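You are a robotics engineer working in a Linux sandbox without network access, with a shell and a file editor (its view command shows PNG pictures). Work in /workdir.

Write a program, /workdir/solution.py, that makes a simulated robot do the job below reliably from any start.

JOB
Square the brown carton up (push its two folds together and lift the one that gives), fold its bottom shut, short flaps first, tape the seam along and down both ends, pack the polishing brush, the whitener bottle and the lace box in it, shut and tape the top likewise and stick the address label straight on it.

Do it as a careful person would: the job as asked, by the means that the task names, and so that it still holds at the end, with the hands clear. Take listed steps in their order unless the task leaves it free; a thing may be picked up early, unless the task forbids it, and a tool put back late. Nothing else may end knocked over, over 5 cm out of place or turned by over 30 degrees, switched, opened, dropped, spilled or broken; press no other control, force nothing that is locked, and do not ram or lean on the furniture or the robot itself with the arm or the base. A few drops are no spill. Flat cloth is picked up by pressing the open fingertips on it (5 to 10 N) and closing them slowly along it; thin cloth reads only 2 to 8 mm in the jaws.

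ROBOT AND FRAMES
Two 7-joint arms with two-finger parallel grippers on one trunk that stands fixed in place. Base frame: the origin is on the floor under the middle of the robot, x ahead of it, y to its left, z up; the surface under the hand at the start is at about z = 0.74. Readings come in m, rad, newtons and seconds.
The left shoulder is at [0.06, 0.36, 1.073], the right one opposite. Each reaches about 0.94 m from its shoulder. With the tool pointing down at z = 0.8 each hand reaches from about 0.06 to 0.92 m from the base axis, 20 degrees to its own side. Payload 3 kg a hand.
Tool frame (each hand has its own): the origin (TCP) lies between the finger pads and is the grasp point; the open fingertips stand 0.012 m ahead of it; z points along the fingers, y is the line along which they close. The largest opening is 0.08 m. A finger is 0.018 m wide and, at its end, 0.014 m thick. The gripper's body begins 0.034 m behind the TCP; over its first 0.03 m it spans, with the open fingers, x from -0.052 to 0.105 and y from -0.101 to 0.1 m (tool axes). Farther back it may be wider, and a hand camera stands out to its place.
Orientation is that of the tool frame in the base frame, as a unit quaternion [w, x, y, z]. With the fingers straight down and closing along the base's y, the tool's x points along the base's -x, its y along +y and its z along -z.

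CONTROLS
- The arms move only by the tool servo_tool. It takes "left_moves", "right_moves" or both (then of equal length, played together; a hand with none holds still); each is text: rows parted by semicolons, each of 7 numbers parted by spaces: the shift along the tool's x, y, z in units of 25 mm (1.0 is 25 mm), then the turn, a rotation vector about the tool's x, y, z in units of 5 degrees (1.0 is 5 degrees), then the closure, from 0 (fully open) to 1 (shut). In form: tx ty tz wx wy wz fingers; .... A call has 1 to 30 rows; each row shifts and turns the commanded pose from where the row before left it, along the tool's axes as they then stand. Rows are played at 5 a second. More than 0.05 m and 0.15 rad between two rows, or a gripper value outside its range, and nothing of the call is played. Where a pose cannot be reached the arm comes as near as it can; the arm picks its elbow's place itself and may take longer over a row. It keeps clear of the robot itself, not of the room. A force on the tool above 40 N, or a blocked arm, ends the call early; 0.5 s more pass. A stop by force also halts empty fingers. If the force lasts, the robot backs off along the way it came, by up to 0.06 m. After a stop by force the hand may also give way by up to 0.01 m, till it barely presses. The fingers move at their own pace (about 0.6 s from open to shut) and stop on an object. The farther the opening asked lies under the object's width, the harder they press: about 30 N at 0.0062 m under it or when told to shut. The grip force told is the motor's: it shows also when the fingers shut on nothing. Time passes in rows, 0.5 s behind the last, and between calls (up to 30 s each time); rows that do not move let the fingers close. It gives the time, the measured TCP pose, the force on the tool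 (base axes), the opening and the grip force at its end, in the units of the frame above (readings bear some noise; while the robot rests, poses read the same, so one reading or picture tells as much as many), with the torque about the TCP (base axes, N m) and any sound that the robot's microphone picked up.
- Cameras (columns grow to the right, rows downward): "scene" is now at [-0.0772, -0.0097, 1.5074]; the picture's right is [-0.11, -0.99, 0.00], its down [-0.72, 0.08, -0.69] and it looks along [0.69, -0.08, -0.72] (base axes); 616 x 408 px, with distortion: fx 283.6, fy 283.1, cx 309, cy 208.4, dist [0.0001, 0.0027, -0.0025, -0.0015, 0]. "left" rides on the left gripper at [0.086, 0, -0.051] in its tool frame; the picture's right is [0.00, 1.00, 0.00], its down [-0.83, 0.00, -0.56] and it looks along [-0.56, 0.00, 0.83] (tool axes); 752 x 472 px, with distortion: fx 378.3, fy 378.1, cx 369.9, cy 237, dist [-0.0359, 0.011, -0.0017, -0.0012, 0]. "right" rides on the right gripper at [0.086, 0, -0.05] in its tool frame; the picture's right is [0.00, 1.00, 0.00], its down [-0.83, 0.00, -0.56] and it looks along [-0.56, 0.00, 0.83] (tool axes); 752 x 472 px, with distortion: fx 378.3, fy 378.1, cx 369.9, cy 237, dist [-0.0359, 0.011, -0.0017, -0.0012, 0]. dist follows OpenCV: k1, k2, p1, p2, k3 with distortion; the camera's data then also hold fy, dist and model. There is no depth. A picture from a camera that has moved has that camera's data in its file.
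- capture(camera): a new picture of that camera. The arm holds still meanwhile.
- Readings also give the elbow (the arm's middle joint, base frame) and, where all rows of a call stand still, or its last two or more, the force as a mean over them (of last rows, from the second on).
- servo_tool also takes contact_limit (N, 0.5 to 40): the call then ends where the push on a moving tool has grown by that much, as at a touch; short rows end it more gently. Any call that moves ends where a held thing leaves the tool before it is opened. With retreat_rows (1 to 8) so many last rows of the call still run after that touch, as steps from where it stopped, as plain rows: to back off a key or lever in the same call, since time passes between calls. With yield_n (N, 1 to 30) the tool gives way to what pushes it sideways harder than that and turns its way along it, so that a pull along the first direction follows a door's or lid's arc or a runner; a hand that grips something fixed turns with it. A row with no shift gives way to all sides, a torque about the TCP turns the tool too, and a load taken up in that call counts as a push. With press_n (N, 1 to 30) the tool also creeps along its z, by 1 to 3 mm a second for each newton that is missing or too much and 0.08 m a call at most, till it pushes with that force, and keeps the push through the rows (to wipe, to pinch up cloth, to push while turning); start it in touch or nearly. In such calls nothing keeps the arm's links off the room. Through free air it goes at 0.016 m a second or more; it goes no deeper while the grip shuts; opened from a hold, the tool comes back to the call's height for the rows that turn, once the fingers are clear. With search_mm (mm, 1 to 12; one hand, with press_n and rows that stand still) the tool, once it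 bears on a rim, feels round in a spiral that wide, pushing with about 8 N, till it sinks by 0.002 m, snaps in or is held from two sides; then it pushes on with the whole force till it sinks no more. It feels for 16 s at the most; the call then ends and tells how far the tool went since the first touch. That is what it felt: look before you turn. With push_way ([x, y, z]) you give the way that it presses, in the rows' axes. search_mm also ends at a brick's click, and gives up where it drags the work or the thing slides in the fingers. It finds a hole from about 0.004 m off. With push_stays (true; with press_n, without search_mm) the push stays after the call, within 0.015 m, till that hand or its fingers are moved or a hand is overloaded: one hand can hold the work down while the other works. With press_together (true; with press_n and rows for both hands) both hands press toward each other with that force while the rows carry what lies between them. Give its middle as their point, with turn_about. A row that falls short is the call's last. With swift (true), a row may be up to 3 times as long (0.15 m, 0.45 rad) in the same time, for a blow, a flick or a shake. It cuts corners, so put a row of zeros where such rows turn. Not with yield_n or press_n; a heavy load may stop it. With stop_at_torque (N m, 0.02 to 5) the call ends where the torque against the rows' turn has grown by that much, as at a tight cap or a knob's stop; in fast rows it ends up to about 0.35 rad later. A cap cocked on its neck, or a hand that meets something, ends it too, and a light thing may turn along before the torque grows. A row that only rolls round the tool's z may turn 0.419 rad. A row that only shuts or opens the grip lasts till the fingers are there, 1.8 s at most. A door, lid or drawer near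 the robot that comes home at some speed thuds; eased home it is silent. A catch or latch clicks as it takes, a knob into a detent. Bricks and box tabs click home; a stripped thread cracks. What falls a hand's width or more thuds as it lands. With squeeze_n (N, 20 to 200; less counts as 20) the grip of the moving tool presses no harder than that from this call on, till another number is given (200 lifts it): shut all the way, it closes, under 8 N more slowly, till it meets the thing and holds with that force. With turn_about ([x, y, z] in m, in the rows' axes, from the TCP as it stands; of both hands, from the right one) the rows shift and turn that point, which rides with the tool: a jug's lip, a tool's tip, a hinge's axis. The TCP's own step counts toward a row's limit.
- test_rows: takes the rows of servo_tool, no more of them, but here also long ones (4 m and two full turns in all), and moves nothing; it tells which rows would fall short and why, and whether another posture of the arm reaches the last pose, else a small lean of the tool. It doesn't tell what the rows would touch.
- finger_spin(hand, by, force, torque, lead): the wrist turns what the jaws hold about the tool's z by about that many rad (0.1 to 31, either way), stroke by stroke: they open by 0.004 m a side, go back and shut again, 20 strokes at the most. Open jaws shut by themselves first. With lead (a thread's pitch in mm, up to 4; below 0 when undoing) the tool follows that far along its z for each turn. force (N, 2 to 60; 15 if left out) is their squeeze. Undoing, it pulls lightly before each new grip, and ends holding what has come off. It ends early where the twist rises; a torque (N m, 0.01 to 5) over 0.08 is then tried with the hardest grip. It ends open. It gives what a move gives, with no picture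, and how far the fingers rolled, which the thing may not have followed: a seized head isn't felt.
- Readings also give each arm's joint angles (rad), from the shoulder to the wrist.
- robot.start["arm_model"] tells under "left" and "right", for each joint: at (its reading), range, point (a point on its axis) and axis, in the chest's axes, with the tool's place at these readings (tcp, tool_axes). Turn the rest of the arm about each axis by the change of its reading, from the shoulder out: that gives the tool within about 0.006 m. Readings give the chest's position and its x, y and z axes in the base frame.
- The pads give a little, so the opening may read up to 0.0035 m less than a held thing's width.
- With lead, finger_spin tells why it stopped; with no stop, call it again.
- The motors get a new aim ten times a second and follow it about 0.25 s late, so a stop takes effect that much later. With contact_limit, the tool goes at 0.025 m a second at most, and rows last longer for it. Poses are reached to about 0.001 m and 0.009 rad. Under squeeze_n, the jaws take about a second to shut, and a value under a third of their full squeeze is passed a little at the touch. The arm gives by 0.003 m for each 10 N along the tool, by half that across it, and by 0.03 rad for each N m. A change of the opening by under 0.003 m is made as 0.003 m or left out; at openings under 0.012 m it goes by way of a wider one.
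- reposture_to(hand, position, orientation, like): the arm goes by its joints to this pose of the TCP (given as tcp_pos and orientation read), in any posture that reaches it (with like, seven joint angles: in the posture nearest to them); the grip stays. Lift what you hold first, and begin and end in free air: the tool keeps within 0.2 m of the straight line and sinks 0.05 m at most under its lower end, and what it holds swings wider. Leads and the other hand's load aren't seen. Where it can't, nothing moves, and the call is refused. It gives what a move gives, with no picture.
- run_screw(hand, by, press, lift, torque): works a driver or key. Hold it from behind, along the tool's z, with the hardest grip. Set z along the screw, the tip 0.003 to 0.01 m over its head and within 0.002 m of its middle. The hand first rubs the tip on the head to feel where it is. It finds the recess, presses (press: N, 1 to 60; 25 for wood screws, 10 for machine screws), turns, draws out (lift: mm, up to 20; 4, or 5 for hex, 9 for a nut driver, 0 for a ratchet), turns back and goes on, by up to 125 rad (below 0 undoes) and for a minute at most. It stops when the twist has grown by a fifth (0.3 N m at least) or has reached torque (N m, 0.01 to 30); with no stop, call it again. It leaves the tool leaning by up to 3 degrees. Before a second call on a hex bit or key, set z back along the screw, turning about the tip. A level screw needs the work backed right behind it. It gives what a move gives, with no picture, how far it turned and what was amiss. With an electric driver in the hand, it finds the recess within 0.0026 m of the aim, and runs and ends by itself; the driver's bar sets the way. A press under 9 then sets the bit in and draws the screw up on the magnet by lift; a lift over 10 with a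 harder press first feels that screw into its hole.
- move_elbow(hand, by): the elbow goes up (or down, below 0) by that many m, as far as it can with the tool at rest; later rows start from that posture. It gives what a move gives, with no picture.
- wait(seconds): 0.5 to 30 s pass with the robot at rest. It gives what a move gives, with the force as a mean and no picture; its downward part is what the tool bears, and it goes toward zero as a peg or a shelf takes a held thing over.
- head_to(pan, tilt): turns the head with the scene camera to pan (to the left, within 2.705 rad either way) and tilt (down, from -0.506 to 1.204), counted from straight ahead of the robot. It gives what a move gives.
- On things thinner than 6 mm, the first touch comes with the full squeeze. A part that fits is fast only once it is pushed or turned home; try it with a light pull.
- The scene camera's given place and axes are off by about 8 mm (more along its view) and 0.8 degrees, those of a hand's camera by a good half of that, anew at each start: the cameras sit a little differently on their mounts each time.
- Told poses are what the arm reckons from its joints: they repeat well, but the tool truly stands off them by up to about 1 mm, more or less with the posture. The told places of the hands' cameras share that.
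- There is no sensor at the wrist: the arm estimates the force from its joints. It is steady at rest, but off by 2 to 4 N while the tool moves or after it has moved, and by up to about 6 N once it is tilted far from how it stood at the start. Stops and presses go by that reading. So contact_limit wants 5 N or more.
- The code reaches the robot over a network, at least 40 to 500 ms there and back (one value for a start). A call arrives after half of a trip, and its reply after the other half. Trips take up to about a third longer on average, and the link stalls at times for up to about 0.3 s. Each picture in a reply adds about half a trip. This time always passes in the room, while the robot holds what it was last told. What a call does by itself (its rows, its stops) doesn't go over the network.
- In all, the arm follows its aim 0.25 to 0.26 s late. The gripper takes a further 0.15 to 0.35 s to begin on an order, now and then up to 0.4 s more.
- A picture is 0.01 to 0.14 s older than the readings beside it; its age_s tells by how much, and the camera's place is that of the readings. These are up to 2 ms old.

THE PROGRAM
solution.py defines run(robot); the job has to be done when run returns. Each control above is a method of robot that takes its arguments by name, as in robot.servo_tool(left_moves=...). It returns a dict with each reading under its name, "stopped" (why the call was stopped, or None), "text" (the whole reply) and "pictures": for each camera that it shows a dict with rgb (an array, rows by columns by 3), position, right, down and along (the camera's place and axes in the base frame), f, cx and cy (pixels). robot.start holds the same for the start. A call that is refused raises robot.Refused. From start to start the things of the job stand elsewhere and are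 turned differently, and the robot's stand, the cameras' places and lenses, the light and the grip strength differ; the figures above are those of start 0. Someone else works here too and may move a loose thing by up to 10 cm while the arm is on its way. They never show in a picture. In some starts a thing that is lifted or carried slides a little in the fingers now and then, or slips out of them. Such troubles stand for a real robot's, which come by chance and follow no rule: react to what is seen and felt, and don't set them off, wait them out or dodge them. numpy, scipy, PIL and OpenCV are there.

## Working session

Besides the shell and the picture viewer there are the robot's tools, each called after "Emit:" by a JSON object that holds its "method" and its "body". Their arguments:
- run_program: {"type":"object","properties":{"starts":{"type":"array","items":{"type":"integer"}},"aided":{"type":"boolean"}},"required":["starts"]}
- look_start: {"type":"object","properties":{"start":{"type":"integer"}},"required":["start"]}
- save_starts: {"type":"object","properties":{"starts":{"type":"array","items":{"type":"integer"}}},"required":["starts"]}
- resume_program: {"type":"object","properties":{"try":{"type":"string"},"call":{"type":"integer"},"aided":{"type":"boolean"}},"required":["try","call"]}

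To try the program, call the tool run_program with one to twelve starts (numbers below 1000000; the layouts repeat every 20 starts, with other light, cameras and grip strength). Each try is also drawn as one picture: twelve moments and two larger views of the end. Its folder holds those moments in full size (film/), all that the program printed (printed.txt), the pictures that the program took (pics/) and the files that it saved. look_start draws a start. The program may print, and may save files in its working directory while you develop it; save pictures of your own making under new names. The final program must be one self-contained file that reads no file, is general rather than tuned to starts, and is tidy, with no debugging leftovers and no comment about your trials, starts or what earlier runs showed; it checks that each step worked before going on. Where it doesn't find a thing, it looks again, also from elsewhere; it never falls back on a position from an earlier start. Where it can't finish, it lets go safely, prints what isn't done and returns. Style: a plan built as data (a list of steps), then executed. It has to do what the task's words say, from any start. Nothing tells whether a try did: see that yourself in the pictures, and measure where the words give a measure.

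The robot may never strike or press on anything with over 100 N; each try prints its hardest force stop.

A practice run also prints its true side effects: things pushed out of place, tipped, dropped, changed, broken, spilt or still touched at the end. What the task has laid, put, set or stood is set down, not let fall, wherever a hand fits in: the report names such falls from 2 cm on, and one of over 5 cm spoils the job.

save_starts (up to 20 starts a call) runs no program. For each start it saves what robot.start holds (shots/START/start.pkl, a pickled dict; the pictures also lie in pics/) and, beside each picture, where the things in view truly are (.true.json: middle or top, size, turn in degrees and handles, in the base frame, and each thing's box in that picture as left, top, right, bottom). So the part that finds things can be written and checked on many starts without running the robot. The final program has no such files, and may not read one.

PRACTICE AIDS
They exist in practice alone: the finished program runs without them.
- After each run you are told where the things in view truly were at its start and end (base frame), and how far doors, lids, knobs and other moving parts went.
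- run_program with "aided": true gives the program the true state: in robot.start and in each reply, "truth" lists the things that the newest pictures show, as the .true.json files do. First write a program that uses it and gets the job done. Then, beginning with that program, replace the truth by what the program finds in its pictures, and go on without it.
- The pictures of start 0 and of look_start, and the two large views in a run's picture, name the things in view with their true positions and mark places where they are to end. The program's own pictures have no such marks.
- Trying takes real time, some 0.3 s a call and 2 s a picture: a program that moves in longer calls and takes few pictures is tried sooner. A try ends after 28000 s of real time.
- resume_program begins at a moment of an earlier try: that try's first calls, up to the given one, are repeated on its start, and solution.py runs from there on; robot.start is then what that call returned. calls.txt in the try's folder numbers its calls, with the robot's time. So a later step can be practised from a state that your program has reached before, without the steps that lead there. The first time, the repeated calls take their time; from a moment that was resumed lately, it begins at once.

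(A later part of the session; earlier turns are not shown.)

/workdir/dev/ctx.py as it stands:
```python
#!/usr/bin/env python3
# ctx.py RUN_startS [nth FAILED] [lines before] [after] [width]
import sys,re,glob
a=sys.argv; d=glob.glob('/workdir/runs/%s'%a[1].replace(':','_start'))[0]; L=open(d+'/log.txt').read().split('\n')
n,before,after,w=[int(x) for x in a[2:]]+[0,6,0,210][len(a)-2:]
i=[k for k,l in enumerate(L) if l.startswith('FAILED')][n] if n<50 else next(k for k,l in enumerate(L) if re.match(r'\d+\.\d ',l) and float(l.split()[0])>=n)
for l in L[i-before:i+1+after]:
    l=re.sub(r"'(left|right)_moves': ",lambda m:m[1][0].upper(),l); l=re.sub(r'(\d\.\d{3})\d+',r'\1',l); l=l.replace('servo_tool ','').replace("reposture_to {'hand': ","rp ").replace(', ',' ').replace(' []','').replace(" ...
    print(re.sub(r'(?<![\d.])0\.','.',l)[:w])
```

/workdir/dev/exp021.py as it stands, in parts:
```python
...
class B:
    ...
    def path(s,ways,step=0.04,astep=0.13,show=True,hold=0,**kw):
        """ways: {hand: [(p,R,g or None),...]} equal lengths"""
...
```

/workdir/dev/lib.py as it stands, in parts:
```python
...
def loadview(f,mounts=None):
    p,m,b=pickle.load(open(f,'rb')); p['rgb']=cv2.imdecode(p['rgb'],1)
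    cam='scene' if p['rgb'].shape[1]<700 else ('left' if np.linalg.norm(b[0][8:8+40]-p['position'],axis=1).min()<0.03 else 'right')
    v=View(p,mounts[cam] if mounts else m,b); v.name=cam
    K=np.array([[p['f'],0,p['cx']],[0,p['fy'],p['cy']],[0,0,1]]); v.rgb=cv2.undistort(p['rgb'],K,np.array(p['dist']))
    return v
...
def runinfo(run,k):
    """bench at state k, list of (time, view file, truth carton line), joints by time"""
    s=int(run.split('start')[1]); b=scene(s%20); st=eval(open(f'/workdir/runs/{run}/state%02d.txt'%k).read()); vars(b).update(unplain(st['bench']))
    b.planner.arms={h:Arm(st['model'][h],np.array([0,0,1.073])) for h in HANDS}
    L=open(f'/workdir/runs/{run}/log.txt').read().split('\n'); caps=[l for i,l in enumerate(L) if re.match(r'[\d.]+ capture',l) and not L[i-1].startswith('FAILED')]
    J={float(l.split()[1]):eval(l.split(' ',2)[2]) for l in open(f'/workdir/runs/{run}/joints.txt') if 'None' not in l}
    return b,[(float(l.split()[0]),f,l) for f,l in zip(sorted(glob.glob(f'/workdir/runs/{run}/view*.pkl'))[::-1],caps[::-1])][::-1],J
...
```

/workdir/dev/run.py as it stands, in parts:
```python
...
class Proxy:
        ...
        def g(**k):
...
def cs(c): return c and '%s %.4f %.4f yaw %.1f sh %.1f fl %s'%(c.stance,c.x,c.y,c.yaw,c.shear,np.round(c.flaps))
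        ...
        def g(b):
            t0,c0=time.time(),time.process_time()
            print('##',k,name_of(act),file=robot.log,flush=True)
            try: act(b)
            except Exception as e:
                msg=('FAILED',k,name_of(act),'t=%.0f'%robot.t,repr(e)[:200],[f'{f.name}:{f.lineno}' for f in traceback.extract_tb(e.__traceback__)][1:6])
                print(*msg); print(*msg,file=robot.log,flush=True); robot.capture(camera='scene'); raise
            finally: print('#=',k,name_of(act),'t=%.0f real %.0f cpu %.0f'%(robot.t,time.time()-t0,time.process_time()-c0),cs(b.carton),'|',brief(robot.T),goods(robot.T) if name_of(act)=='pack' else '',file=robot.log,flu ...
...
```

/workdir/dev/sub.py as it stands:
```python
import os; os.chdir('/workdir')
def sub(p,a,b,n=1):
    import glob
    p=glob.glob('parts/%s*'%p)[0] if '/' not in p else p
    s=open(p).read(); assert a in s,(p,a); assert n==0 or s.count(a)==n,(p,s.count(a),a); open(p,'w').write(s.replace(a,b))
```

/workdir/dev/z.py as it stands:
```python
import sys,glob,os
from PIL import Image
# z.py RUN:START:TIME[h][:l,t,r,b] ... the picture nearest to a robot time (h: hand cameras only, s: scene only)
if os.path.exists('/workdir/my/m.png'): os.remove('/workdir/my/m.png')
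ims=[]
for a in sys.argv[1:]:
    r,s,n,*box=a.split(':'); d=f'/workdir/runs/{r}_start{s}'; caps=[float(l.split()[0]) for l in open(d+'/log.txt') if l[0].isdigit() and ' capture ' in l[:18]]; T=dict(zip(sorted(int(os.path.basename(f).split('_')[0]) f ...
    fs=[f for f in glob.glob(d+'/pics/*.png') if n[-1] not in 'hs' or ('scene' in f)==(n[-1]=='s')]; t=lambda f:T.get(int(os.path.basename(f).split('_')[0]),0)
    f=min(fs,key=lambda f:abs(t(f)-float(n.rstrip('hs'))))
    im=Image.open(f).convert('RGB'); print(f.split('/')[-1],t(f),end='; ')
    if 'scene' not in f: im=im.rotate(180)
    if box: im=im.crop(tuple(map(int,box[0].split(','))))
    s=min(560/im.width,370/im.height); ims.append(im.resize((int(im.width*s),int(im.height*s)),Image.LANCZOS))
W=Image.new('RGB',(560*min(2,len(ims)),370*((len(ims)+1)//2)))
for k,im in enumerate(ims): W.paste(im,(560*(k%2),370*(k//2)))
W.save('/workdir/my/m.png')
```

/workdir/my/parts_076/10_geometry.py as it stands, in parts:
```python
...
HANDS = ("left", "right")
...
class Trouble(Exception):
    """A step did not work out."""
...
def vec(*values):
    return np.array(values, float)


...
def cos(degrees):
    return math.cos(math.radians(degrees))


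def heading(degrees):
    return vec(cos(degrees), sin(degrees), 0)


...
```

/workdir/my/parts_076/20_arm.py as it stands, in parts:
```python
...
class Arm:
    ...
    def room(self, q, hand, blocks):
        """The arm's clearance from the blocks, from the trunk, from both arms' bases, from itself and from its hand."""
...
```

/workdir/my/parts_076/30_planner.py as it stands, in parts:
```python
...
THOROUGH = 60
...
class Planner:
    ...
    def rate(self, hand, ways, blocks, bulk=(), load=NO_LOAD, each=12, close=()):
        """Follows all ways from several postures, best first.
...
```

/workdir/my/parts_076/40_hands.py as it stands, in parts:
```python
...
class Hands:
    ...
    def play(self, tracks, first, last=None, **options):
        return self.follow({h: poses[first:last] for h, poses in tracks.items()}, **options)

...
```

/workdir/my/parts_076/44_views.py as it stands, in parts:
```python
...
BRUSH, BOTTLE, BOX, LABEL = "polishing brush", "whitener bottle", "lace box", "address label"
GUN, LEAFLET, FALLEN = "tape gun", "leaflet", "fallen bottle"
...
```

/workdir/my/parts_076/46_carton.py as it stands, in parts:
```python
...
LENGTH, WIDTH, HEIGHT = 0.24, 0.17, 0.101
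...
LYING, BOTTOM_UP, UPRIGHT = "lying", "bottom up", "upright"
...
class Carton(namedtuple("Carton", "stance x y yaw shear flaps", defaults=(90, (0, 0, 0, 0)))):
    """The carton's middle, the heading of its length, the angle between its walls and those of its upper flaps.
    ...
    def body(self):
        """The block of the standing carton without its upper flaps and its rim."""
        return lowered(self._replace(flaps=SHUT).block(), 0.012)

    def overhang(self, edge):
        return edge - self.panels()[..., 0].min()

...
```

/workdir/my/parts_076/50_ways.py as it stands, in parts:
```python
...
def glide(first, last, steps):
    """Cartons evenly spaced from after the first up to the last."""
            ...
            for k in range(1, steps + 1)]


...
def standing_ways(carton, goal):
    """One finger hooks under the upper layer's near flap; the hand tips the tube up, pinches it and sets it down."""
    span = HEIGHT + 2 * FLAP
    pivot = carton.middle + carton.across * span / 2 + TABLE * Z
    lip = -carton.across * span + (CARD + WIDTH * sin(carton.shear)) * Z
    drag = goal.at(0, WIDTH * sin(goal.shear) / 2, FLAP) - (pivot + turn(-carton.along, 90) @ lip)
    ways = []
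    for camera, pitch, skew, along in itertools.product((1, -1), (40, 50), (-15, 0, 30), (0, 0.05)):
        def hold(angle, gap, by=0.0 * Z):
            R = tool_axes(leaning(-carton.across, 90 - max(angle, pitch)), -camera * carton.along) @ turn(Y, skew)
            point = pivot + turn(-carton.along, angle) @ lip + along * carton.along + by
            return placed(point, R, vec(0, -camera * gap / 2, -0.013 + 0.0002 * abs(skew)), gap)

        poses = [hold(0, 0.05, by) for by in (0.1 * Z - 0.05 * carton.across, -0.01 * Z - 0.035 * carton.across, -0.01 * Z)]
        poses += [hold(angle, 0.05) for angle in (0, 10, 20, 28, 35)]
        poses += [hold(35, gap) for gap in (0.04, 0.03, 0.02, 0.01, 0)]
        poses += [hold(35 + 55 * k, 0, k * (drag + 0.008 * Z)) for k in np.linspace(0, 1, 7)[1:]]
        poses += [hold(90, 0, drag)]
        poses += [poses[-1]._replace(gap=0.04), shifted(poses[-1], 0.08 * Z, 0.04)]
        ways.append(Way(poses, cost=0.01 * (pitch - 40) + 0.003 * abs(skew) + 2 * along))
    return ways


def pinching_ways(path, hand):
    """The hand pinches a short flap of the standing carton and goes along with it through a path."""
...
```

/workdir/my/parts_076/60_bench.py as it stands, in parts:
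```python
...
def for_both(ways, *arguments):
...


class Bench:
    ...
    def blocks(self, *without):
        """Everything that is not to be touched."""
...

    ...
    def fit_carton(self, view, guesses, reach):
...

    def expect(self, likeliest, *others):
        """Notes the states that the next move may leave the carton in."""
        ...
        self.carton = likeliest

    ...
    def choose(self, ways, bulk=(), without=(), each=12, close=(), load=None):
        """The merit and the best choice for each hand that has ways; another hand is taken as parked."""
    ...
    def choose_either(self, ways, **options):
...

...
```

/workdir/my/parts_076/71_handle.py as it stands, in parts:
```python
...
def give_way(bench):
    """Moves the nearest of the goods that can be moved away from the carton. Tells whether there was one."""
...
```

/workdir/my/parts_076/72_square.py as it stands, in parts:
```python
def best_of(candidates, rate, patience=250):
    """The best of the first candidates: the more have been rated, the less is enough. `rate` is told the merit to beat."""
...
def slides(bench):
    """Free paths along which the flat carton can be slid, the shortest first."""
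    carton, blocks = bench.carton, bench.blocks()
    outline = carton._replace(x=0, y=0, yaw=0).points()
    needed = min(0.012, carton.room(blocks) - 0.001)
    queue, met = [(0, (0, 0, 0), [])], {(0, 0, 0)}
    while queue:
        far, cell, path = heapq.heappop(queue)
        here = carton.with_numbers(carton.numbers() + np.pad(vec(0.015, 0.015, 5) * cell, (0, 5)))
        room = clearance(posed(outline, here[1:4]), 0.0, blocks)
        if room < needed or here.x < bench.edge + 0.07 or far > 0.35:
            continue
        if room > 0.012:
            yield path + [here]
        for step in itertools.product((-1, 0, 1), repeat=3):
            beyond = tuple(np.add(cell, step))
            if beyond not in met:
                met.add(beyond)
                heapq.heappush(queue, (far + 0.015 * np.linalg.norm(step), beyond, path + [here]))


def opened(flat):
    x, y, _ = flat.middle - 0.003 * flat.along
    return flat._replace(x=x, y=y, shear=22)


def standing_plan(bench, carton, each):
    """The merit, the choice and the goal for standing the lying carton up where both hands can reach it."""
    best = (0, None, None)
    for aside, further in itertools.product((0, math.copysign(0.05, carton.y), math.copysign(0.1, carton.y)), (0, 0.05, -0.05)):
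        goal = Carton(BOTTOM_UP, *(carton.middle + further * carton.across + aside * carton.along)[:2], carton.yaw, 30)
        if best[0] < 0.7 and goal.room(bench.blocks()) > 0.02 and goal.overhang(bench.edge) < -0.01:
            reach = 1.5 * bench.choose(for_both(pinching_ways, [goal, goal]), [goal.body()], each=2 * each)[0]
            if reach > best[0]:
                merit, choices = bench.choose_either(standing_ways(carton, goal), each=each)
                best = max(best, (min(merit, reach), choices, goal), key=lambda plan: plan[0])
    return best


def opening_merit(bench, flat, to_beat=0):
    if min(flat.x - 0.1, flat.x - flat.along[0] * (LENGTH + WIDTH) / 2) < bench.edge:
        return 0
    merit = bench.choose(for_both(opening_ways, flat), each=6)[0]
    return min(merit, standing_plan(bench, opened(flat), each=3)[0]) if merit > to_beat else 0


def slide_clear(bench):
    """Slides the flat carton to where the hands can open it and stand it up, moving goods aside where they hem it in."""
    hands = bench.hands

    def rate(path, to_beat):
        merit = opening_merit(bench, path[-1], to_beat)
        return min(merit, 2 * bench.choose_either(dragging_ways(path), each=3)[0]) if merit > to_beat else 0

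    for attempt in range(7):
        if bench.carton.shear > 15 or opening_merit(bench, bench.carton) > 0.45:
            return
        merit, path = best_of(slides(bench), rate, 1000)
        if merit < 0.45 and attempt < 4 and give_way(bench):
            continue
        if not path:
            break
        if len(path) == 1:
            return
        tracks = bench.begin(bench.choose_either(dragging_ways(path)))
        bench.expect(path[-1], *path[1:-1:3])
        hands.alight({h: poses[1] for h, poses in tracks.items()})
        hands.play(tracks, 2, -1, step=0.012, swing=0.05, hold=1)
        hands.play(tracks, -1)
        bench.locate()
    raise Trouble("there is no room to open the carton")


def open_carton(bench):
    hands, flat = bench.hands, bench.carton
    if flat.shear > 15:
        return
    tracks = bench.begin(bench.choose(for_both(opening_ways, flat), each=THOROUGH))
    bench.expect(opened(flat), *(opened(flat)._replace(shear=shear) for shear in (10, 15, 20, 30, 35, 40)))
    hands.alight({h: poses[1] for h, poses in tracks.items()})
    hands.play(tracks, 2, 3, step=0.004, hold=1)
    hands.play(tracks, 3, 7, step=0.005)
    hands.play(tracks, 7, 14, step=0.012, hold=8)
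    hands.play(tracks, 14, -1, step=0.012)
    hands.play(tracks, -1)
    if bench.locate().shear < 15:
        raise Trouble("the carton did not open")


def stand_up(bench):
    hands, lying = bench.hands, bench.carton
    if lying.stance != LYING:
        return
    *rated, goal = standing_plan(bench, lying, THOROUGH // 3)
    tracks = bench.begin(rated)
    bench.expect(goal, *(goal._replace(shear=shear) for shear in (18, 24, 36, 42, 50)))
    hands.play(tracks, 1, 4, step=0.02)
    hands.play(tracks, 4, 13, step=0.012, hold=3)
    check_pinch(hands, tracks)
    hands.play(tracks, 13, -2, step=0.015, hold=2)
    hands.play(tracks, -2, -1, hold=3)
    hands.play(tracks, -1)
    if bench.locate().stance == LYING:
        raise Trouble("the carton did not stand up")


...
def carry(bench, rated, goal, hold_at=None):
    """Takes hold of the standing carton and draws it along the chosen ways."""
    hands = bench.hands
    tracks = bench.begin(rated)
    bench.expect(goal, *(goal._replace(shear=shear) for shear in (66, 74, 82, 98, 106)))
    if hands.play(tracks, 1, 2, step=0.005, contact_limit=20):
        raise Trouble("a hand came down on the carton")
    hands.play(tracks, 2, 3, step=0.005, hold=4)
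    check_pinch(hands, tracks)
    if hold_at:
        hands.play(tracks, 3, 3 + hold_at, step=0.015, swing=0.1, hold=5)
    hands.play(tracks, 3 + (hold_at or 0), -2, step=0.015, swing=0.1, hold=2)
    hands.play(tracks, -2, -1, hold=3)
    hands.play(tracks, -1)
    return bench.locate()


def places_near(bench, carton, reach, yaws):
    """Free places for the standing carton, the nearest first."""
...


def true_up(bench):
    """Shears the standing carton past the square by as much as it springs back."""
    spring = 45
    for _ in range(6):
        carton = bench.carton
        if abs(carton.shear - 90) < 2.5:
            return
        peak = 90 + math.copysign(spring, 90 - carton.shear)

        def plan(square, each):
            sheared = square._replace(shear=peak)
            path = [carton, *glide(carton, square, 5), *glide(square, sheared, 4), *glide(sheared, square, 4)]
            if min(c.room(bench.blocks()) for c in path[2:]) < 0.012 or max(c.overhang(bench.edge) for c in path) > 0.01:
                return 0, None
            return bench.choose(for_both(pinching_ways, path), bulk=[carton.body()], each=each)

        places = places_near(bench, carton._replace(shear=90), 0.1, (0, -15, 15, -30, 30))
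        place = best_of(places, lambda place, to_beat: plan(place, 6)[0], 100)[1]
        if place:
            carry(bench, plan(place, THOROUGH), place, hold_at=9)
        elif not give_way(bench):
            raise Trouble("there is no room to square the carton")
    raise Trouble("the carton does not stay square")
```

```bash
cd /workdir && cat > dev/f47.py <<'E'
exec(open('/workdir/dev/lib.py').read())
from collections import Counter
for run,c in (('076_start66',Carton(BOTTOM_UP,0.6138,-0.2946,-105,23.9)),('076_start71',Carton(BOTTOM_UP,0.6565,-0.3135,-99.2,21.4))):
    b,caps,J=runinfo(run,1); b.carton=carton=c
    print(run,b.edge,b.leaflets,b.things[GUN],b.things[LABEL],'room',c.room(b.blocks()),[np.round(c.room([x]),3) for x in b.blocks()])
    why=Counter(); 
    print('pinch here',b.choose(for_both(pinching_ways,[c,c]),[c.body()],each=20)[0])
    for k,sq in enumerate(places_near(b,c._replace(shear=90),0.1,(0,-15,15,-30,30))):
        sheared=sq._replace(shear=135); path=[c,*glide(c,sq,5),*glide(sq,sheared,4),*glide(sheared,sq,4)]
        r=min(x.room(b.blocks()) for x in path[2:]); o=max(x.overhang(b.edge) for x in path)
        if r<0.012: why['room']+=1
        elif o>0.01: why['over']+=1
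        else:
            W=for_both(pinching_ways,path); m=b.choose(W,bulk=[c.body()],each=6)[0]
            why['reach' if not m else 'ok']+=1
            if why['reach']%12==1 or m: print(k,cs(sq)[:40],m,[max([x.merit for x in b.planner.rate(h,W[h],b.blocks(),[c.body()],each=12)],default=0) for h in HANDS])
    print(why)
E
python3 dev/f47.py; python3 dev/z.py 076:66:152s 076:71:109s 076:63:160s 076:73:206s
```

```text
076_start66 0.3840000000000002 {True: array([0.818, 0.495, 0.593]), False: array([ 0.839, -0.302,  3.394])} [ 0.65  -0.66  24.363] [ 0.722  0.012 -5.375] room 0.058529176491065364 [np.float64(0.423), np.float64(0.485), np.float64(0.663), np.float64(0.415), np.float64(0.166), np.float64(0.393), np.float64(0.251), np.float64(0.122), np.float64(0.254), np.float64(0.059), np.float64(0.131), np.float64(0.102), np.float64(0.102), np.float64(0.177), np.float64(0.174)]
pinch here 0
0 bottom up 0.6138 -0.2946 yaw -105.0 sh 9 0 [0, np.float64(1.4133204560302954)]
12 bottom up 0.6388 -0.3196 yaw -105.0 sh 9 0 [0, np.float64(1.3868931515262115)]
24 bottom up 0.6138 -0.3446 yaw -105.0 sh 9 0 [0, np.float64(1.3894131024022365)]
36 bottom up 0.5888 -0.2946 yaw -75.0 sh 90 0 [0, np.float64(1.409957049537008)]
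48 bottom up 0.6388 -0.3446 yaw -105.0 sh 9 0 [0, np.float64(1.4089207368958123)]
60 bottom up 0.6388 -0.2696 yaw -75.0 sh 90 0 [0, np.float64(1.3652413910260681)]
72 bottom up 0.6638 -0.3196 yaw -90.0 sh 90 0 [0, np.float64(1.3725605672306407)]
84 bottom up 0.6388 -0.3446 yaw -90.0 sh 90 0 [0, np.float64(1.3909165549255649)]
98 bottom up 0.6138 -0.2446 yaw -75.0 sh 90 0 [0, np.float64(1.3857889379830208)]
111 bottom up 0.6638 -0.2696 yaw -75.0 sh 90 0 [0, np.float64(1.351986608235273)]
124 bottom up 0.6388 -0.3446 yaw -135.0 sh 9 0 [0, np.float64(1.402601613692424)]
138 bottom up 0.5638 -0.3696 yaw -105.0 sh 9 0 [0, np.float64(1.38807138600784)]
152 bottom up 0.5388 -0.3196 yaw -120.0 sh 9 0 [0, np.float64(1.3574024533462419)]
169 bottom up 0.6388 -0.3946 yaw -105.0 sh 9 0 [0, np.float64(1.4083237717555348)]
184 bottom up 0.5388 -0.2446 yaw -120.0 sh 9 0 [0, np.float64(1.350869775428486)]
198 bottom up 0.6888 -0.3196 yaw -75.0 sh 90 0 [0, np.float64(1.3543961928855097)]
213 bottom up 0.5138 -0.2946 yaw -90.0 sh 90 0 [0, np.float64(1.316992300575)]
230 bottom up 0.6638 -0.3696 yaw -75.0 sh 90 0 [0, np.float64(1.3626317572043576)]
243 bottom up 0.5388 -0.3696 yaw -90.0 sh 90 0 [0, np.float64(1.4011131339035974)]
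256 bottom up 0.5638 -0.3946 yaw -120.0 sh 9 0 [0, np.float64(1.3512495714757553)]
268 bottom up 0.6388 -0.3946 yaw -135.0 sh 9 0 [0, np.float64(1.4098907469924447)]
281 bottom up 0.5388 -0.1946 yaw -90.0 sh 90 0 [0, np.float64(1.3772079331581328)]
296 bottom up 0.5388 -0.3946 yaw -75.0 sh 90 0 [0, np.float64(1.4058483351503002)]
Counter({'reach': 269, 'room': 33})
076_start71 0.3880000000000002 {True: array([0.821, 0.496, 0.515]), False: array([ 0.851, -0.276, -0.971])} [ 0.582 -0.681 18.674] [ 0.743  0.033 12.902] room 0.08433579431490053 [np.float64(0.391), np.float64(0.464), np.float64(0.706), np.float64(0.423), np.float64(0.145), np.float64(0.41), np.float64(0.198), np.float64(0.185), np.float64(0.345), np.float64(0.084), np.float64(0.1), np.float64(0.098), np.float64(0.106), np.float64(0.195), np.float64(0.131)]
pinch here 0
0 bottom up 0.6565 -0.3135 yaw -99.2 sh 90 0 [0, np.float64(1.3963704650959452)]
12 bottom up 0.6815 -0.3385 yaw -99.2 sh 90 0 [0, np.float64(1.3925042560674907)]
24 bottom up 0.6565 -0.3635 yaw -99.2 sh 90 0 [0, np.float64(1.3734985233094357)]
36 bottom up 0.6565 -0.3385 yaw -129.2 sh 9 0 [0, np.float64(1.3965943997031534)]
48 bottom up 0.6565 -0.2635 yaw -114.2 sh 9 0 [0, np.float64(1.3886454959821226)]
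60 bottom up 0.6815 -0.3385 yaw -69.2 sh 90 0 [0, np.float64(1.3362426830124436)]
72 bottom up 0.6065 -0.2885 yaw -84.2 sh 90 0 [0, np.float64(1.3728582189964724)]
84 bottom up 0.6315 -0.3885 yaw -99.2 sh 90 0 [0, np.float64(1.3829962282995245)]
96 bottom up 0.6065 -0.2635 yaw -84.2 sh 90 0 [0, np.float64(1.3931141577514516)]
108 bottom up 0.6315 -0.3635 yaw -69.2 sh 90 0 [0, np.float64(1.35610200588146)]
120 bottom up 0.6065 -0.3885 yaw -99.2 sh 90 0 [0, np.float64(1.3963993787874867)]
132 bottom up 0.5815 -0.3385 yaw -114.2 sh 9 0 [0, np.float64(1.3679859669349592)]
145 bottom up 0.6315 -0.4135 yaw -99.2 sh 90 0 [0, np.float64(1.3965076171009247)]
157 bottom up 0.5815 -0.2635 yaw -114.2 sh 9 0 [0, np.float64(1.358709718083252)]
169 bottom up 0.6315 -0.3885 yaw -69.2 sh 90 0 [0, np.float64(1.3740823724159414)]
183 bottom up 0.5565 -0.3135 yaw -114.2 sh 9 0 [0, np.float64(1.3329107851800897)]
198 bottom up 0.6815 -0.4135 yaw -84.2 sh 90 0 [0, np.float64(1.3336468460589883)]
210 bottom up 0.5815 -0.3885 yaw -84.2 sh 90 0 [0, np.float64(1.3941675284946178)]
223 bottom up 0.6065 -0.4135 yaw -114.2 sh 9 0 [0, np.float64(1.3964478150747561)]
235 bottom up 0.6315 -0.2135 yaw -129.2 sh 9 0 [0, np.float64(1.393382264539675)]
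250 bottom up 0.5815 -0.4135 yaw -114.2 sh 9 0 [0, np.float64(1.3877094979719997)]
262 bottom up 0.5565 -0.3635 yaw -69.2 sh 90 0 [0, np.float64(1.3632866655082985)]
276 bottom up 0.5565 -0.2135 yaw -129.2 sh 9 0 [0, np.float64(1.337078941366402)]
Counter({'reach': 268, 'room': 12})
100_scene.png 151.7; 070_scene.png 108.6; 086_scene.png 160.0; 097_scene.png 206.2; 
```

View /workdir/my/m.png

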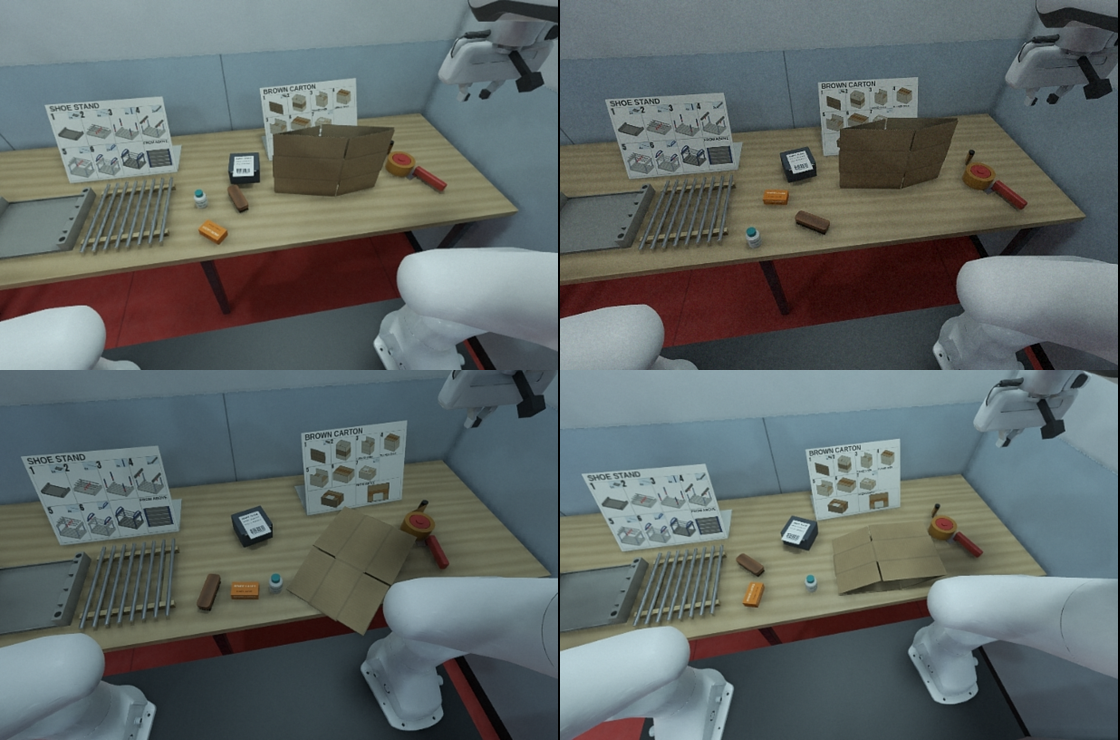

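```bash
cd /workdir && cat > dev/f47.py <<'E'
exec(open('/workdir/dev/lib.py').read())
for run,c in (('076_start66',Carton(LYING,0.5545,-0.2922,-104.5,25.1)),('076_start71',Carton(LYING,0.5908,-0.3155,-98.7,25.8)),('076_start63',Carton(LYING,0.378,-0.3478,-45,27.3)),('076_start73',Carton(LYING,0.419,-0.2929,-94.7,25.7)),('076_start74',Carton(LYING,0.5004,-0.2955,-94.6,29))):
    b,caps,J=runinfo(run,1); b.carton=carton=c; print(run,'%.3f'%b.edge)
    for aside in (0,-0.05,-0.1):
        row=[]
        for further in (0.05,0,-0.05,-0.1,-0.15):
            goal = Carton(BOTTOM_UP, *(carton.middle + further * carton.across + aside * carton.along)[:2], carton.yaw, 30)
            if goal.room(b.blocks()) > 0.02 and goal.overhang(b.edge) < -0.01:
                r=[b.choose(for_both(pinching_ways, [g, g]), [g.body()], each=30)[0] for g in (goal,goal._replace(shear=22))]
                row.append('%.1f/%.1f L%.1f R%.1f'%(*r,*[b.choose({h:standing_ways(carton, goal)}, each=12)[0] for h in HANDS]))
            else: row.append('room%.2f oh%.2f  '%(goal.room(b.blocks()),goal.overhang(b.edge)))
        print(aside,' | '.join(row))
E
python3 dev/f47.py; python3 dev/ctx.py 076:73 0 13 0 200; python3 dev/ctx.py 076:74 0 4 0 200;  python3 dev/ctx.py 076:74 1 12 0 200
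```

```text
076_start66 0.384
0 0.6/0.0 L0.0 R1.0 | 1.0/0.7 L0.0 R1.0 | 1.2/1.2 L0.0 R1.0 | 1.2/1.2 L1.1 R1.0 | room0.15 oh0.03  
-0.05 0.9/0.3 L0.0 R1.0 | 1.2/1.1 L0.0 R1.0 | 1.3/1.2 L1.1 R1.0 | 1.3/1.3 L1.2 R1.0 | room0.10 oh0.02  
-0.1 room0.01 oh-0.19   | room0.02 oh-0.14   | room0.01 oh-0.09   | 1.3/1.3 L1.2 R1.0 | room0.05 oh0.01  
076_start71 0.388
0 0.0/0.0 L0.0 R0.9 | 0.9/0.6 L0.0 R0.9 | 1.0/1.0 L0.0 R0.9 | 1.2/1.2 L0.1 R0.9 | room0.05 oh-0.00  
-0.05 0.5/0.0 L0.0 R0.9 | 1.0/1.0 L0.0 R0.9 | 1.2/1.2 L0.2 R0.8 | room0.01 oh-0.06   | room0.01 oh-0.01  
-0.1 1.0/0.6 L0.0 R0.9 | 1.2/1.0 L0.4 R0.9 | 1.3/1.2 L1.0 R0.9 | room-0.00 oh-0.07   | room-0.00 oh-0.02  
076_start63 0.236
0 room0.09 oh-0.01   | room0.13 oh0.03   | room0.10 oh0.06   | room0.07 oh0.10   | room0.05 oh0.13  
-0.05 room0.09 oh0.03   | room0.13 oh0.06   | room0.14 oh0.10   | room0.12 oh0.13   | room0.10 oh0.17  
-0.1 room0.06 oh0.06   | room0.11 oh0.10   | room0.15 oh0.13   | room0.17 oh0.17   | room0.14 oh0.20  
076_start73 0.236
0 1.3/1.2 L0.3 R0.0 | 1.1/1.1 L0.3 R0.0 | 0.7/0.6 L0.3 R0.0 | 0.2/0.0 L0.3 R0.0 | room0.11 oh0.02  
-0.05 1.3/1.2 L0.3 R0.0 | 1.2/1.2 L0.0 R0.0 | 0.7/0.6 L0.2 R0.0 | 0.2/0.1 L0.3 R0.0 | room0.08 oh0.01  
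-0.1 1.3/1.3 L0.0 R0.0 | 1.2/1.2 L0.1 R0.0 | room-0.02 oh-0.09   | room0.01 oh-0.04   | room0.05 oh0.01  
076_start74 0.384
0 1.0/1.0 L0.0 R0.0 | 1.2/1.2 L0.0 R0.0 | 1.3/1.2 L0.9 R0.0 | room0.08 oh0.03   | room0.13 oh0.08  
-0.05 room0.01 oh-0.12   | room0.01 oh-0.07   | room0.02 oh-0.02   | room0.06 oh0.03   | room0.10 oh0.08  
-0.1 room-0.00 oh-0.12   | room-0.00 oh-0.07   | room-0.00 oh-0.03   | room0.03 oh0.02   | room0.08 oh0.07  
219.6 test_rows {L21} l pNone FNone g.0/0 r pNone FNone g.0/0 ['every row is in reach']
221.7 {L3} l p[.257 -.282 .928] F[.3 -1.1 -.9] g50.0/0 r p[.399 -.520 1.220] F[-.4 .4 .1] g.0/26
221.7 capture 'scene'} [.428 -.214 .742] -94.0/0 LW=25
226.1 {L9} l p[.305 -.288 .827] F[.1 -2.7 -1.4] g50.0/0 r p[.400 -.520 1.220] F[.7 .9 .4] g.0/26
231.9 {L25} l p[.380 -.294 .954] F[.3 -2.4 .5] g3.0/37 r p[.400 -.52 1.220] F[-.6 .4 1.3] g.0/25
235.7 {L15} l p[.460 -.301 1.017] F[-.9 -2.4 22.6] g2.8/37 r p[.399 -.519 1.220] F[1.0 -.3 1.0] g.0/26
238.5 {L4} l p[.461 -.301 1.018] F[.5 -.3 .4] g39.8/0 r p[.400 -.52 1.220] F[1.4 .2 .7] g.0/26
239.7 {L2} l p[.461 -.300 1.084] F[.5 -.4 -.7] g39.8/0 r p[.400 -.520 1.220] F[.7 -.2 .7] g.0/26 ['heard: thud']
240.8 rp 'right'} l p[.461 -.300 1.084] F[.3 -.4 -.4] g39.8/0 r p[.4 -.520 1.220] F[.4 -.2 .9] g.0/26
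242.3 rp 'left'} l p[.591 -.184 1.017] F[.4 -2.0 -.2] g39.8/0 r p[.400 -.519 1.220] F[.1 -.4 1.4] g.0/26
245.4 rp 'left'} l p[.637 .212 1.066] F[-.1 -1.6 -.1] g39.8/0 r p[.400 -.519 1.220] F[-.1 -1.0 .9] g.0/26
248.5 rp 'left'} l p[.399 .519 1.220] F[1.1 -1.7 .2] g39.8/0 r p[.400 -.519 1.22] F[.5 .4 .6] g.0/26
248.5 capture 'scene'} [.335 -.205 .742] -99.0/0 
FAILED 1 stand_up t=248 Trouble('the carton did not stand up') ['stand_up:1963']
148.1 {L3} l p[.340 -.284 .934] F[-.8 .6 1.6] g50.5/0 r p[.399 -.520 1.219] F[-.1 -1.6 -1.4] g.0/20
148.1 capture 'scene'} [.518 -.223 .742] -95.0/0 LW=25
151.8 {L9} l p[.389 -.289 .834] F[.1 .1 .4] g50.5/0 r p[.399 -.520 1.219] F[-.7 -1.5 -1.1] g.0/20
157.4 {L25} l p[.469 -.295 .959] F[.2 .1 1.3] g.0/19 r p[.399 -.520 1.219] F[.0 -1.9 -1.6] g.0/20
FAILED 1 stand_up t=157 Trouble('the left hand missed the flap') ['stand_up:1958' 'check_pinch:1969']
189.7 test_rows {L21} l pNone FNone g.0/0 r pNone FNone g.0/0 ['every row is in reach']
192.4 {L3} l p[.397 -.339 .921] F[.3 -.8 2.4] g50.0/0 r p[.399 -.520 1.219] F[-1.9 -1.5 -.3] g.0/20
192.4 capture 'scene'} [.563 -.253 .742] -88.0/0 LW=21
195.7 {L9} l p[.448 -.338 .821] F[-.6 -.4 1.3] g50.0/0 r p[.399 -.520 1.219] F[-1.8 -1.1 -.4] g.0/20
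201.3 {L25} l p[.518 -.337 .946] F[.0 -1.6 3.6] g3.0/27 r p[.399 -.520 1.219] F[-2.9 .9 -.4] g.0/20
204.9 {L15} l p[.553 -.285 1.014] F[-.8 -.7 17.6] g3.0/27 r p[.399 -.519 1.22] F[-1.5 -.8 .7] g.0/20
207.6 {L4} l p[.553 -.285 1.013] F[-2.5 -1.9 1.5] g40.0/0 r p[.399 -.52 1.219] F[-.8 -1.6 .4] g.0/20
208.6 {L2} l p[.553 -.285 1.084] F[-1.5 -.4 1.7] g40.0/0 r p[.399 -.52 1.219] F[-1.1 -1.3 .1] g.0/20
209.5 rp 'right'} l p[.553 -.286 1.084] F[-1.6 -.6 1.8] g40.0/0 r p[.399 -.519 1.219] F[-1.2 -1.3 .2] g.0/20 ['heard: thud thud']
212.5 rp 'left'} l p[.644 .124 1.117] F[.9 1.4 -2.3] g40.0/0 r p[.399 -.519 1.219] F[-1.1 -.5 -.7] g.0/20
215.4 rp 'left'} l p[.399 .520 1.22] F[.3 .3 -.3] g40.0/0 r p[.399 -.519 1.219] F[-1.5 .5 .6] g.0/20
215.4 capture 'scene'} [.356 -.214 .045] -100.0/180 
FAILED 1 stand_up t=215 Trouble('the carton is not to be made out') ['stand_up:1962' 'locate:1559']
```

```bash
cd /workdir && cat > dev/f48.py <<'E'
exec(open('/workdir/dev/lib.py').read())
for f in sorted(glob.glob('runs/07[26]*/log.txt')+glob.glob('runs/067*/log.txt')+[x for r in sys.argv[1:] for x in glob.glob(f'runs/{r}*/log.txt')]):
    if sys.argv[1:] and f[5:8] not in sys.argv[1:]: continue
    L=open(f).read().split('\n')
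    for i,l in enumerate(L):
        if l.startswith('## 1 stand_up'):
            j=next(k for k in range(i,len(L)) if L[k].startswith('#= 1 stand_up')); S=[x for x in L[i:j] if 'servo_tool' in x]
            if len(S)<3: continue
            h='l' if 'left_moves' in S[-1] else 'r'
            def P(x): m=re.search(h+r' p(\[.*?\]) F(\[.*?\]) g([\d.]+)',x); return np.array(eval(m[1])),np.array(eval(m[2])),float(m[3])
            prev=next(x for x in L[i::-1] if x.startswith('#= 1 open')); m=re.search(r'lying (\S+) (\S+) yaw (\S+) sh (\S+)',prev)
            cap=next(x for x in L[i:j] if ' capture ' in x); t=re.search(r"\} \[(.*?)\] (\S+)/0 .*LW=(\d+)",cap)
            e=''
            if t and m:
                c=np.array(eval(t[1]))*(1,1,0)+heading(float(t[2]))*WIDTH*cos(float(t[3]))/2; d=vec(float(m[1]),float(m[2]),0)-c
                e='err across %.1f along %.1f sh %.1f yaw %.1f'%(1000*d@heading(float(t[2])+90),1000*d@heading(float(t[2])),float(m[4])-float(t[3]),float(m[3])-float(t[2]))
            if len(S)<6: print(f[5:-8],h,'missed',e); continue
            a,b_,c_=P(S[-3]),P(S[-2]),P(S[-1]); after=re.search(r'(bottom up|lying) (\S+) (\S+) yaw (\S+) sh (\S+)',L[j])
            print(f[5:-8],h,'aim z %.4f'%(c_[0][2]-0.08),'over %.1f F %.0f'%(1000*(a[0][2]-c_[0][2]+0.08),a[1][2]),e,'|',after[0],'moved %.3f'%(float(after[2])-float(m[1])))
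E
python3 dev/f48.py
```

```text
067_start22 r aim z 1.0048 over 9.9 F 25 err across -3.1 along 1.7 sh 0.4 yaw -0.3 | bottom up 0.5549 -0.2668 yaw -110.7 sh 22.1 moved 0.067
067_start27 l aim z 1.0049 over 10.6 F 21 err across -1.8 along -0.3 sh 1.2 yaw -0.4 | bottom up 0.5120 -0.1375 yaw -76.4 sh 22.0 moved 0.076
067_start29 l aim z 1.0047 over 3.4 F 6 err across -2.1 along 0.5 sh 0.7 yaw -0.6 | bottom up 0.4310 -0.2021 yaw -82.8 sh 30.0 moved 0.023
067_start32 l aim z 1.0014 over 2.6 F 5 err across -2.9 along 0.3 sh 0.2 yaw -0.3 | bottom up 0.4428 -0.2492 yaw -99.0 sh 33.8 moved 0.009
067_start36 l aim z 1.0028 over 14.3 F 22 err across -2.8 along -4.1 sh 0.1 yaw -0.3 | bottom up 0.5234 -0.1305 yaw -52.6 sh 26.3 moved 0.044
072_start22 l aim z 1.0012 over 5.9 F 8 err across -3.5 along 0.6 sh 0.6 yaw -0.5 | bottom up 0.4790 -0.2747 yaw -104.1 sh 30.7 moved -0.014
072_start27 l aim z 1.0045 over 9.3 F 16 err across -1.4 along 0.3 sh 0.8 yaw -0.1 | bottom up 0.4847 -0.1431 yaw -70.6 sh 21.7 moved 0.050
072_start36 l aim z 1.0006 over 1.8 F 3 err across -1.6 along -4.0 sh 0.3 yaw 0.4 | bottom up 0.4846 -0.1936 yaw -58.0 sh 38.4 moved -0.001
072_start39 r missed err across -8.6 along 1.6 sh 4.3 yaw -1.1
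072_start39 r aim z 1.0047 over 5.8 F 12 err across -1.6 along 2.4 sh 0.1 yaw -0.2 | bottom up 0.5973 -0.2689 yaw -92.3 sh 35.2 moved -0.051
072_start40 l aim z 1.0015 over 2.8 F 5 err across -1.3 along -2.0 sh 0.7 yaw 0.0 | bottom up 0.5024 -0.2643 yaw -93.6 sh 34.5 moved -0.047
072_start43 r aim z 1.0048 over 6.7 F 20 err across -2.8 along -5.2 sh 1.0 yaw 0.5 | bottom up 0.4387 -0.3224 yaw -41.4 sh 34.8 moved 0.036
072_start46 r aim z 1.0041 over 7.2 F 21 err across -2.7 along 0.5 sh 0.1 yaw -0.3 | bottom up 0.5674 -0.2829 yaw -102.8 sh 23.5 moved 0.004
072_start48 r aim z 1.0045 over 4.3 F 12 err across -1.1 along -2.0 sh 0.3 yaw 0.5 | bottom up 0.4300 -0.2842 yaw -49.7 sh 24.5 moved -0.001
076_start40 l aim z 1.0008 over 1.0 F 4 err across -1.4 along -0.6 sh -0.2 yaw -0.3 | bottom up 0.4990 -0.2633 yaw -93.2 sh 31.4 moved -0.048
076_start61 l aim z 1.0020 over 3.6 F 10 err across -1.5 along 2.2 sh 0.1 yaw 0.2 | bottom up 0.4955 -0.1448 yaw -89.6 sh 30.2 moved 0.018
076_start64 l aim z 1.0008 over 3.6 F 7 err across -2.1 along 0.3 sh 0.6 yaw -0.1 | bottom up 0.4353 -0.1473 yaw -90.0 sh 30.3 moved 0.008
076_start66 r aim z 1.0039 over 9.1 F 22 err across -1.6 along -0.4 sh 1.1 yaw 0.5 | bottom up 0.6138 -0.2946 yaw -105.0 sh 23.9 moved 0.059
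076_start68 r missed err across -1.8 along -0.8 sh 1.2 yaw 1.3
076_start68 r aim z 1.0051 over 1.4 F 4 err across -3.0 along -4.1 sh 2.7 yaw 0.4 | bottom up 0.5101 -0.2425 yaw -35.5 sh 29.6 moved 0.007
076_start70 r aim z 1.0041 over 10.3 F 35 err across -1.6 along -3.4 sh 1.7 yaw 0.5 | bottom up 0.4616 -0.1986 yaw -44.7 sh 22.5 moved 0.026
076_start71 r aim z 1.0045 over 10.2 F 22 err across -3.4 along -1.1 sh 0.8 yaw 0.3 | bottom up 0.6565 -0.3135 yaw -99.2 sh 21.4 moved 0.066
076_start73 l aim z 1.0045 over 13.0 F 23 err across -3.5 along 2.3 sh 0.7 yaw -0.7 | lying 0.3218 -0.2841 yaw -94.5 sh 21.3 moved -0.097
076_start73 l aim z 1.0051 over 11.2 F 22 err across -3.0 along 1.4 sh 1.8 yaw -0.2 | lying 0.2978 -0.2644 yaw -90.3 sh 14.0 moved -0.124
076_start74 l missed err across -11.2 along -3.3 sh 4.0 yaw 0.4
076_start74 l aim z 1.0042 over 10.0 F 18 err across -3.4 along -0.6 sh 0.6 yaw -0.2 | bottom up 0.5108 -0.2833 yaw -88.2 sh 30.0 moved -0.051
076_start75 r aim z 1.0048 over 8.6 F 25 err across -4.4 along -2.4 sh 1.8 yaw 0.2 | bottom up 0.5101 -0.1310 yaw -48.9 sh 23.6 moved 0.037
076_start77 l aim z 1.0018 over 2.2 F 2 err across -2.2 along 0.3 sh 0.0 yaw -0.4 | bottom up 0.4808 -0.1476 yaw -89.1 sh 30.5 moved 0.003
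```

```bash
cd /workdir && python3 - <<'E'
exec(open('dev/sub.py').read())
sub('50','''the hand tips the tube up, pinches it and sets it down."""''','''the hand tips the tube up, pinches it, lifts it and sets it down."""''')
sub('50',"-0.013 + 0.0002 * abs(skew)","-0.016 + 0.0002 * abs(skew)")
sub('50',"k * (drag + 0.008 * Z))","k * (drag + 0.025 * Z))")
s=open('parts/72_square.py').read()
a=s.index('def standing_plan'); b=s.index('def opening_merit')
s=s[:a]+'''def reach_merit(bench, carton, each):
    """How well both hands reach the short flaps of the standing carton."""
    return bench.choose(for_both(pinching_ways, [carton, carton]), [carton.body()], each=each)[0]


def standing_plan(bench, carton, each, to_beat=0):
    """The merit, the choice and the goal for standing the lying carton up where both hands can reach it."""
    def standing(along, across):
        return Carton(BOTTOM_UP, *(carton.middle + along * carton.along + across * carton.across)[:2], carton.yaw, 28)

    hooks = [way._replace(poses=way.poses[:9]) for way in standing_ways(carton, standing(0, 0))]
    best, hook = (0, None, None), bench.choose_either(hooks, each=each)[0]
    for along, across in sorted(itertools.product(np.arange(-0.1, 0.11, 0.05), repeat=2), key=np.linalg.norm):
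        if hook <= to_beat or best[0] > min(0.8, 0.8 * hook):
            break
        goal, midway = standing(along, across), standing(along / 2, across / 2 + 0.04)
        if goal.room(bench.blocks()) > 0.02 and midway.room(bench.blocks()) > 0.01 and goal.overhang(bench.edge) < -0.01:
            reach = 1.2 * reach_merit(bench, standing(along, across + 0.02)._replace(shear=22), 2 * each)
            if reach > max(best[0], to_beat):
                merit, choices = bench.choose_either(standing_ways(carton, goal), each=each)
                best = max(best, (min(merit, reach), choices, goal), key=lambda plan: plan[0])
    return best


'''+s[b:]
open('parts/72_square.py','w').write(s)
sub('72',"standing_plan(bench, opened(flat), each=3)[0]","standing_plan(bench, opened(flat), 3, to_beat)[0]")
sub('72',"y=y, shear=22)","y=y, shear=25)")
sub('72',"for shear in (10, 15, 20, 30, 35, 40)","for shear in (10, 15, 20, 30, 36)")
sub('72',"here.x < bench.edge + 0.07 or","here.x < min(bench.edge + 0.07, carton.x) or")
sub('72','''        if bench.carton.shear > 15 or opening_merit(bench, bench.carton) > 0.45:
            return
''','''        carton = bench.carton
        if carton.stance != LYING or (standing_plan(bench, carton, 6)[0] > 0.1 if carton.shear > 15 else
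                                      opening_merit(bench, carton) > 0.45):
            return
''')
sub('72',"        bench.expect(path[-1], *path[1:-1:3])\n","        bench.expect(path[-1], *path[1:-1:3], path[-1]._replace(shear=min(carton.shear, 8)))\n")
sub('72','''    hands.play(tracks, 13, -2, step=0.015, hold=2)
''','''    hands.play(tracks, 13, -3, step=0.015, hold=3)
    hands.play(tracks, -3, -2, step=0.004, hold=1)
''')
sub('72',"goal._replace(shear=shear) for shear in (66, 74, 82, 98, 106)","goal._replace(shear=goal.shear + more) for more in (-24, -16, -8, 8, 16)")
sub('72','''def true_up(bench):''','''def draw_nearer(bench):
    """Where only one hand reaches the carton, that one draws it to where both do. Tells whether it did."""
    carton = bench.carton

    def plan(place, each):
        path = [carton, *glide(carton, place, 3)]
        if min(c.room(bench.blocks()) for c in path[1:]) < 0.012:
            return 0, None
        return bench.choose_either(pinching_ways(path, "left"), bulk=[carton.body()], each=each)

    def rate(place, to_beat):
        merit = reach_merit(bench, place, 6)
        return min(merit, plan(place, 6)[0]) if merit > to_beat else 0

    place = reach_merit(bench, carton, THOROUGH) < 0.6 and best_of(places_near(bench, carton, 0.15, (0,)), rate)[1]
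    return place and carry(bench, plan(place, THOROUGH), place)


def true_up(bench):''')
sub('72','''        elif not give_way(bench):
            raise Trouble("there is no room to square''','''        elif not draw_nearer(bench) and not give_way(bench):
            raise Trouble("there is no room to square''')
E
cat > dev/f49.py <<'E'
# fit of the opened carton on saved views
exec(open('/workdir/dev/lib.py').read())
for run in sorted(x[5:] for x in glob.glob('runs/07[26]*')):
    b,caps,J=runinfo(run,1); L=open(f'runs/{run}/log.txt').read().split('\n')
    i=next(k for k,l in enumerate(L) if l.startswith('#= 1 open_carton') and not L[k-2].startswith('FAILED')); t=float(re.search(r't=(\d+)',L[i])[1])
    m=re.search(r'lying (\S+) (\S+) yaw (\S+) sh (\S+)',next(l for l in L[i::-1] if l.startswith('#= 1 slide'))); flat=Carton(LYING,*map(float,m.groups()))
    T,f,l=min(caps,key=lambda c:abs(c[0]-t)); v=loadview(f); tr=re.search(r"\} \[(.*?)\] (\S+)/0",l)
    c0=np.array(eval(tr[1]))*(1,1,0)+heading(float(tr[2]))*WIDTH*cos(25)/2
    c,sc=b.fit_carton(v,[opened(flat),flat,*(opened(flat)._replace(shear=s) for s in (10,15,20,30,36))],0.035); d=c.middle-c0
    print(run,'across %.1f along %.1f sh %.1f yaw %.1f sc %.2f'%(1000*d@c.across,1000*d@c.along,c.shear,c.yaw-float(tr[2]),sc))
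E
python3 dev/f49.py
```

```text
072_start22 across -3.5 along 0.7 sh 25.6 yaw -0.5 sc 0.92
072_start27 across -1.1 along 1.0 sh 25.5 yaw 0.0 sc 0.86
072_start36 across -1.3 along -3.6 sh 24.8 yaw 0.4 sc 0.92
072_start39 across -3.4 along 3.3 sh 26.6 yaw -0.7 sc 0.85
072_start40 across -1.5 along -1.3 sh 24.8 yaw -0.1 sc 0.89
072_start43 across -2.7 along -5.4 sh 26.1 yaw 0.4 sc 0.89
072_start46 across -3.3 along -0.2 sh 25.5 yaw -0.3 sc 0.87
072_start48 across -1.1 along -2.3 sh 25.4 yaw 0.5 sc 0.91
076_start40 across -1.8 along -0.8 sh 25.1 yaw -0.4 sc 0.89
076_start61 across -1.4 along 2.1 sh 25.1 yaw 0.2 sc 0.88
076_start63 across -3.5 along -3.4 sh 27.5 yaw 0.0 sc 0.88
076_start64 across -2.1 along 0.2 sh 25.6 yaw -0.1 sc 0.87
076_start66 across -1.7 along 0.1 sh 25.1 yaw 0.6 sc 0.89
076_start68 across -1.7 along -0.3 sh 25.9 yaw 1.3 sc 0.91
076_start70 across -1.6 along -3.2 sh 26.7 yaw 0.5 sc 0.91
076_start71 across -3.2 along -1.0 sh 25.7 yaw 0.4 sc 0.84
076_start73 across -3.9 along 2.1 sh 25.9 yaw -0.7 sc 0.89
076_start74 across -8.2 along -0.9 sh 27.4 yaw 0.7 sc 0.89
076_start75 across -4.6 along -3.3 sh 27.4 yaw 0.3 sc 0.89
076_start77 across -2.6 along 0.3 sh 25.2 yaw -0.4 sc 0.91
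```

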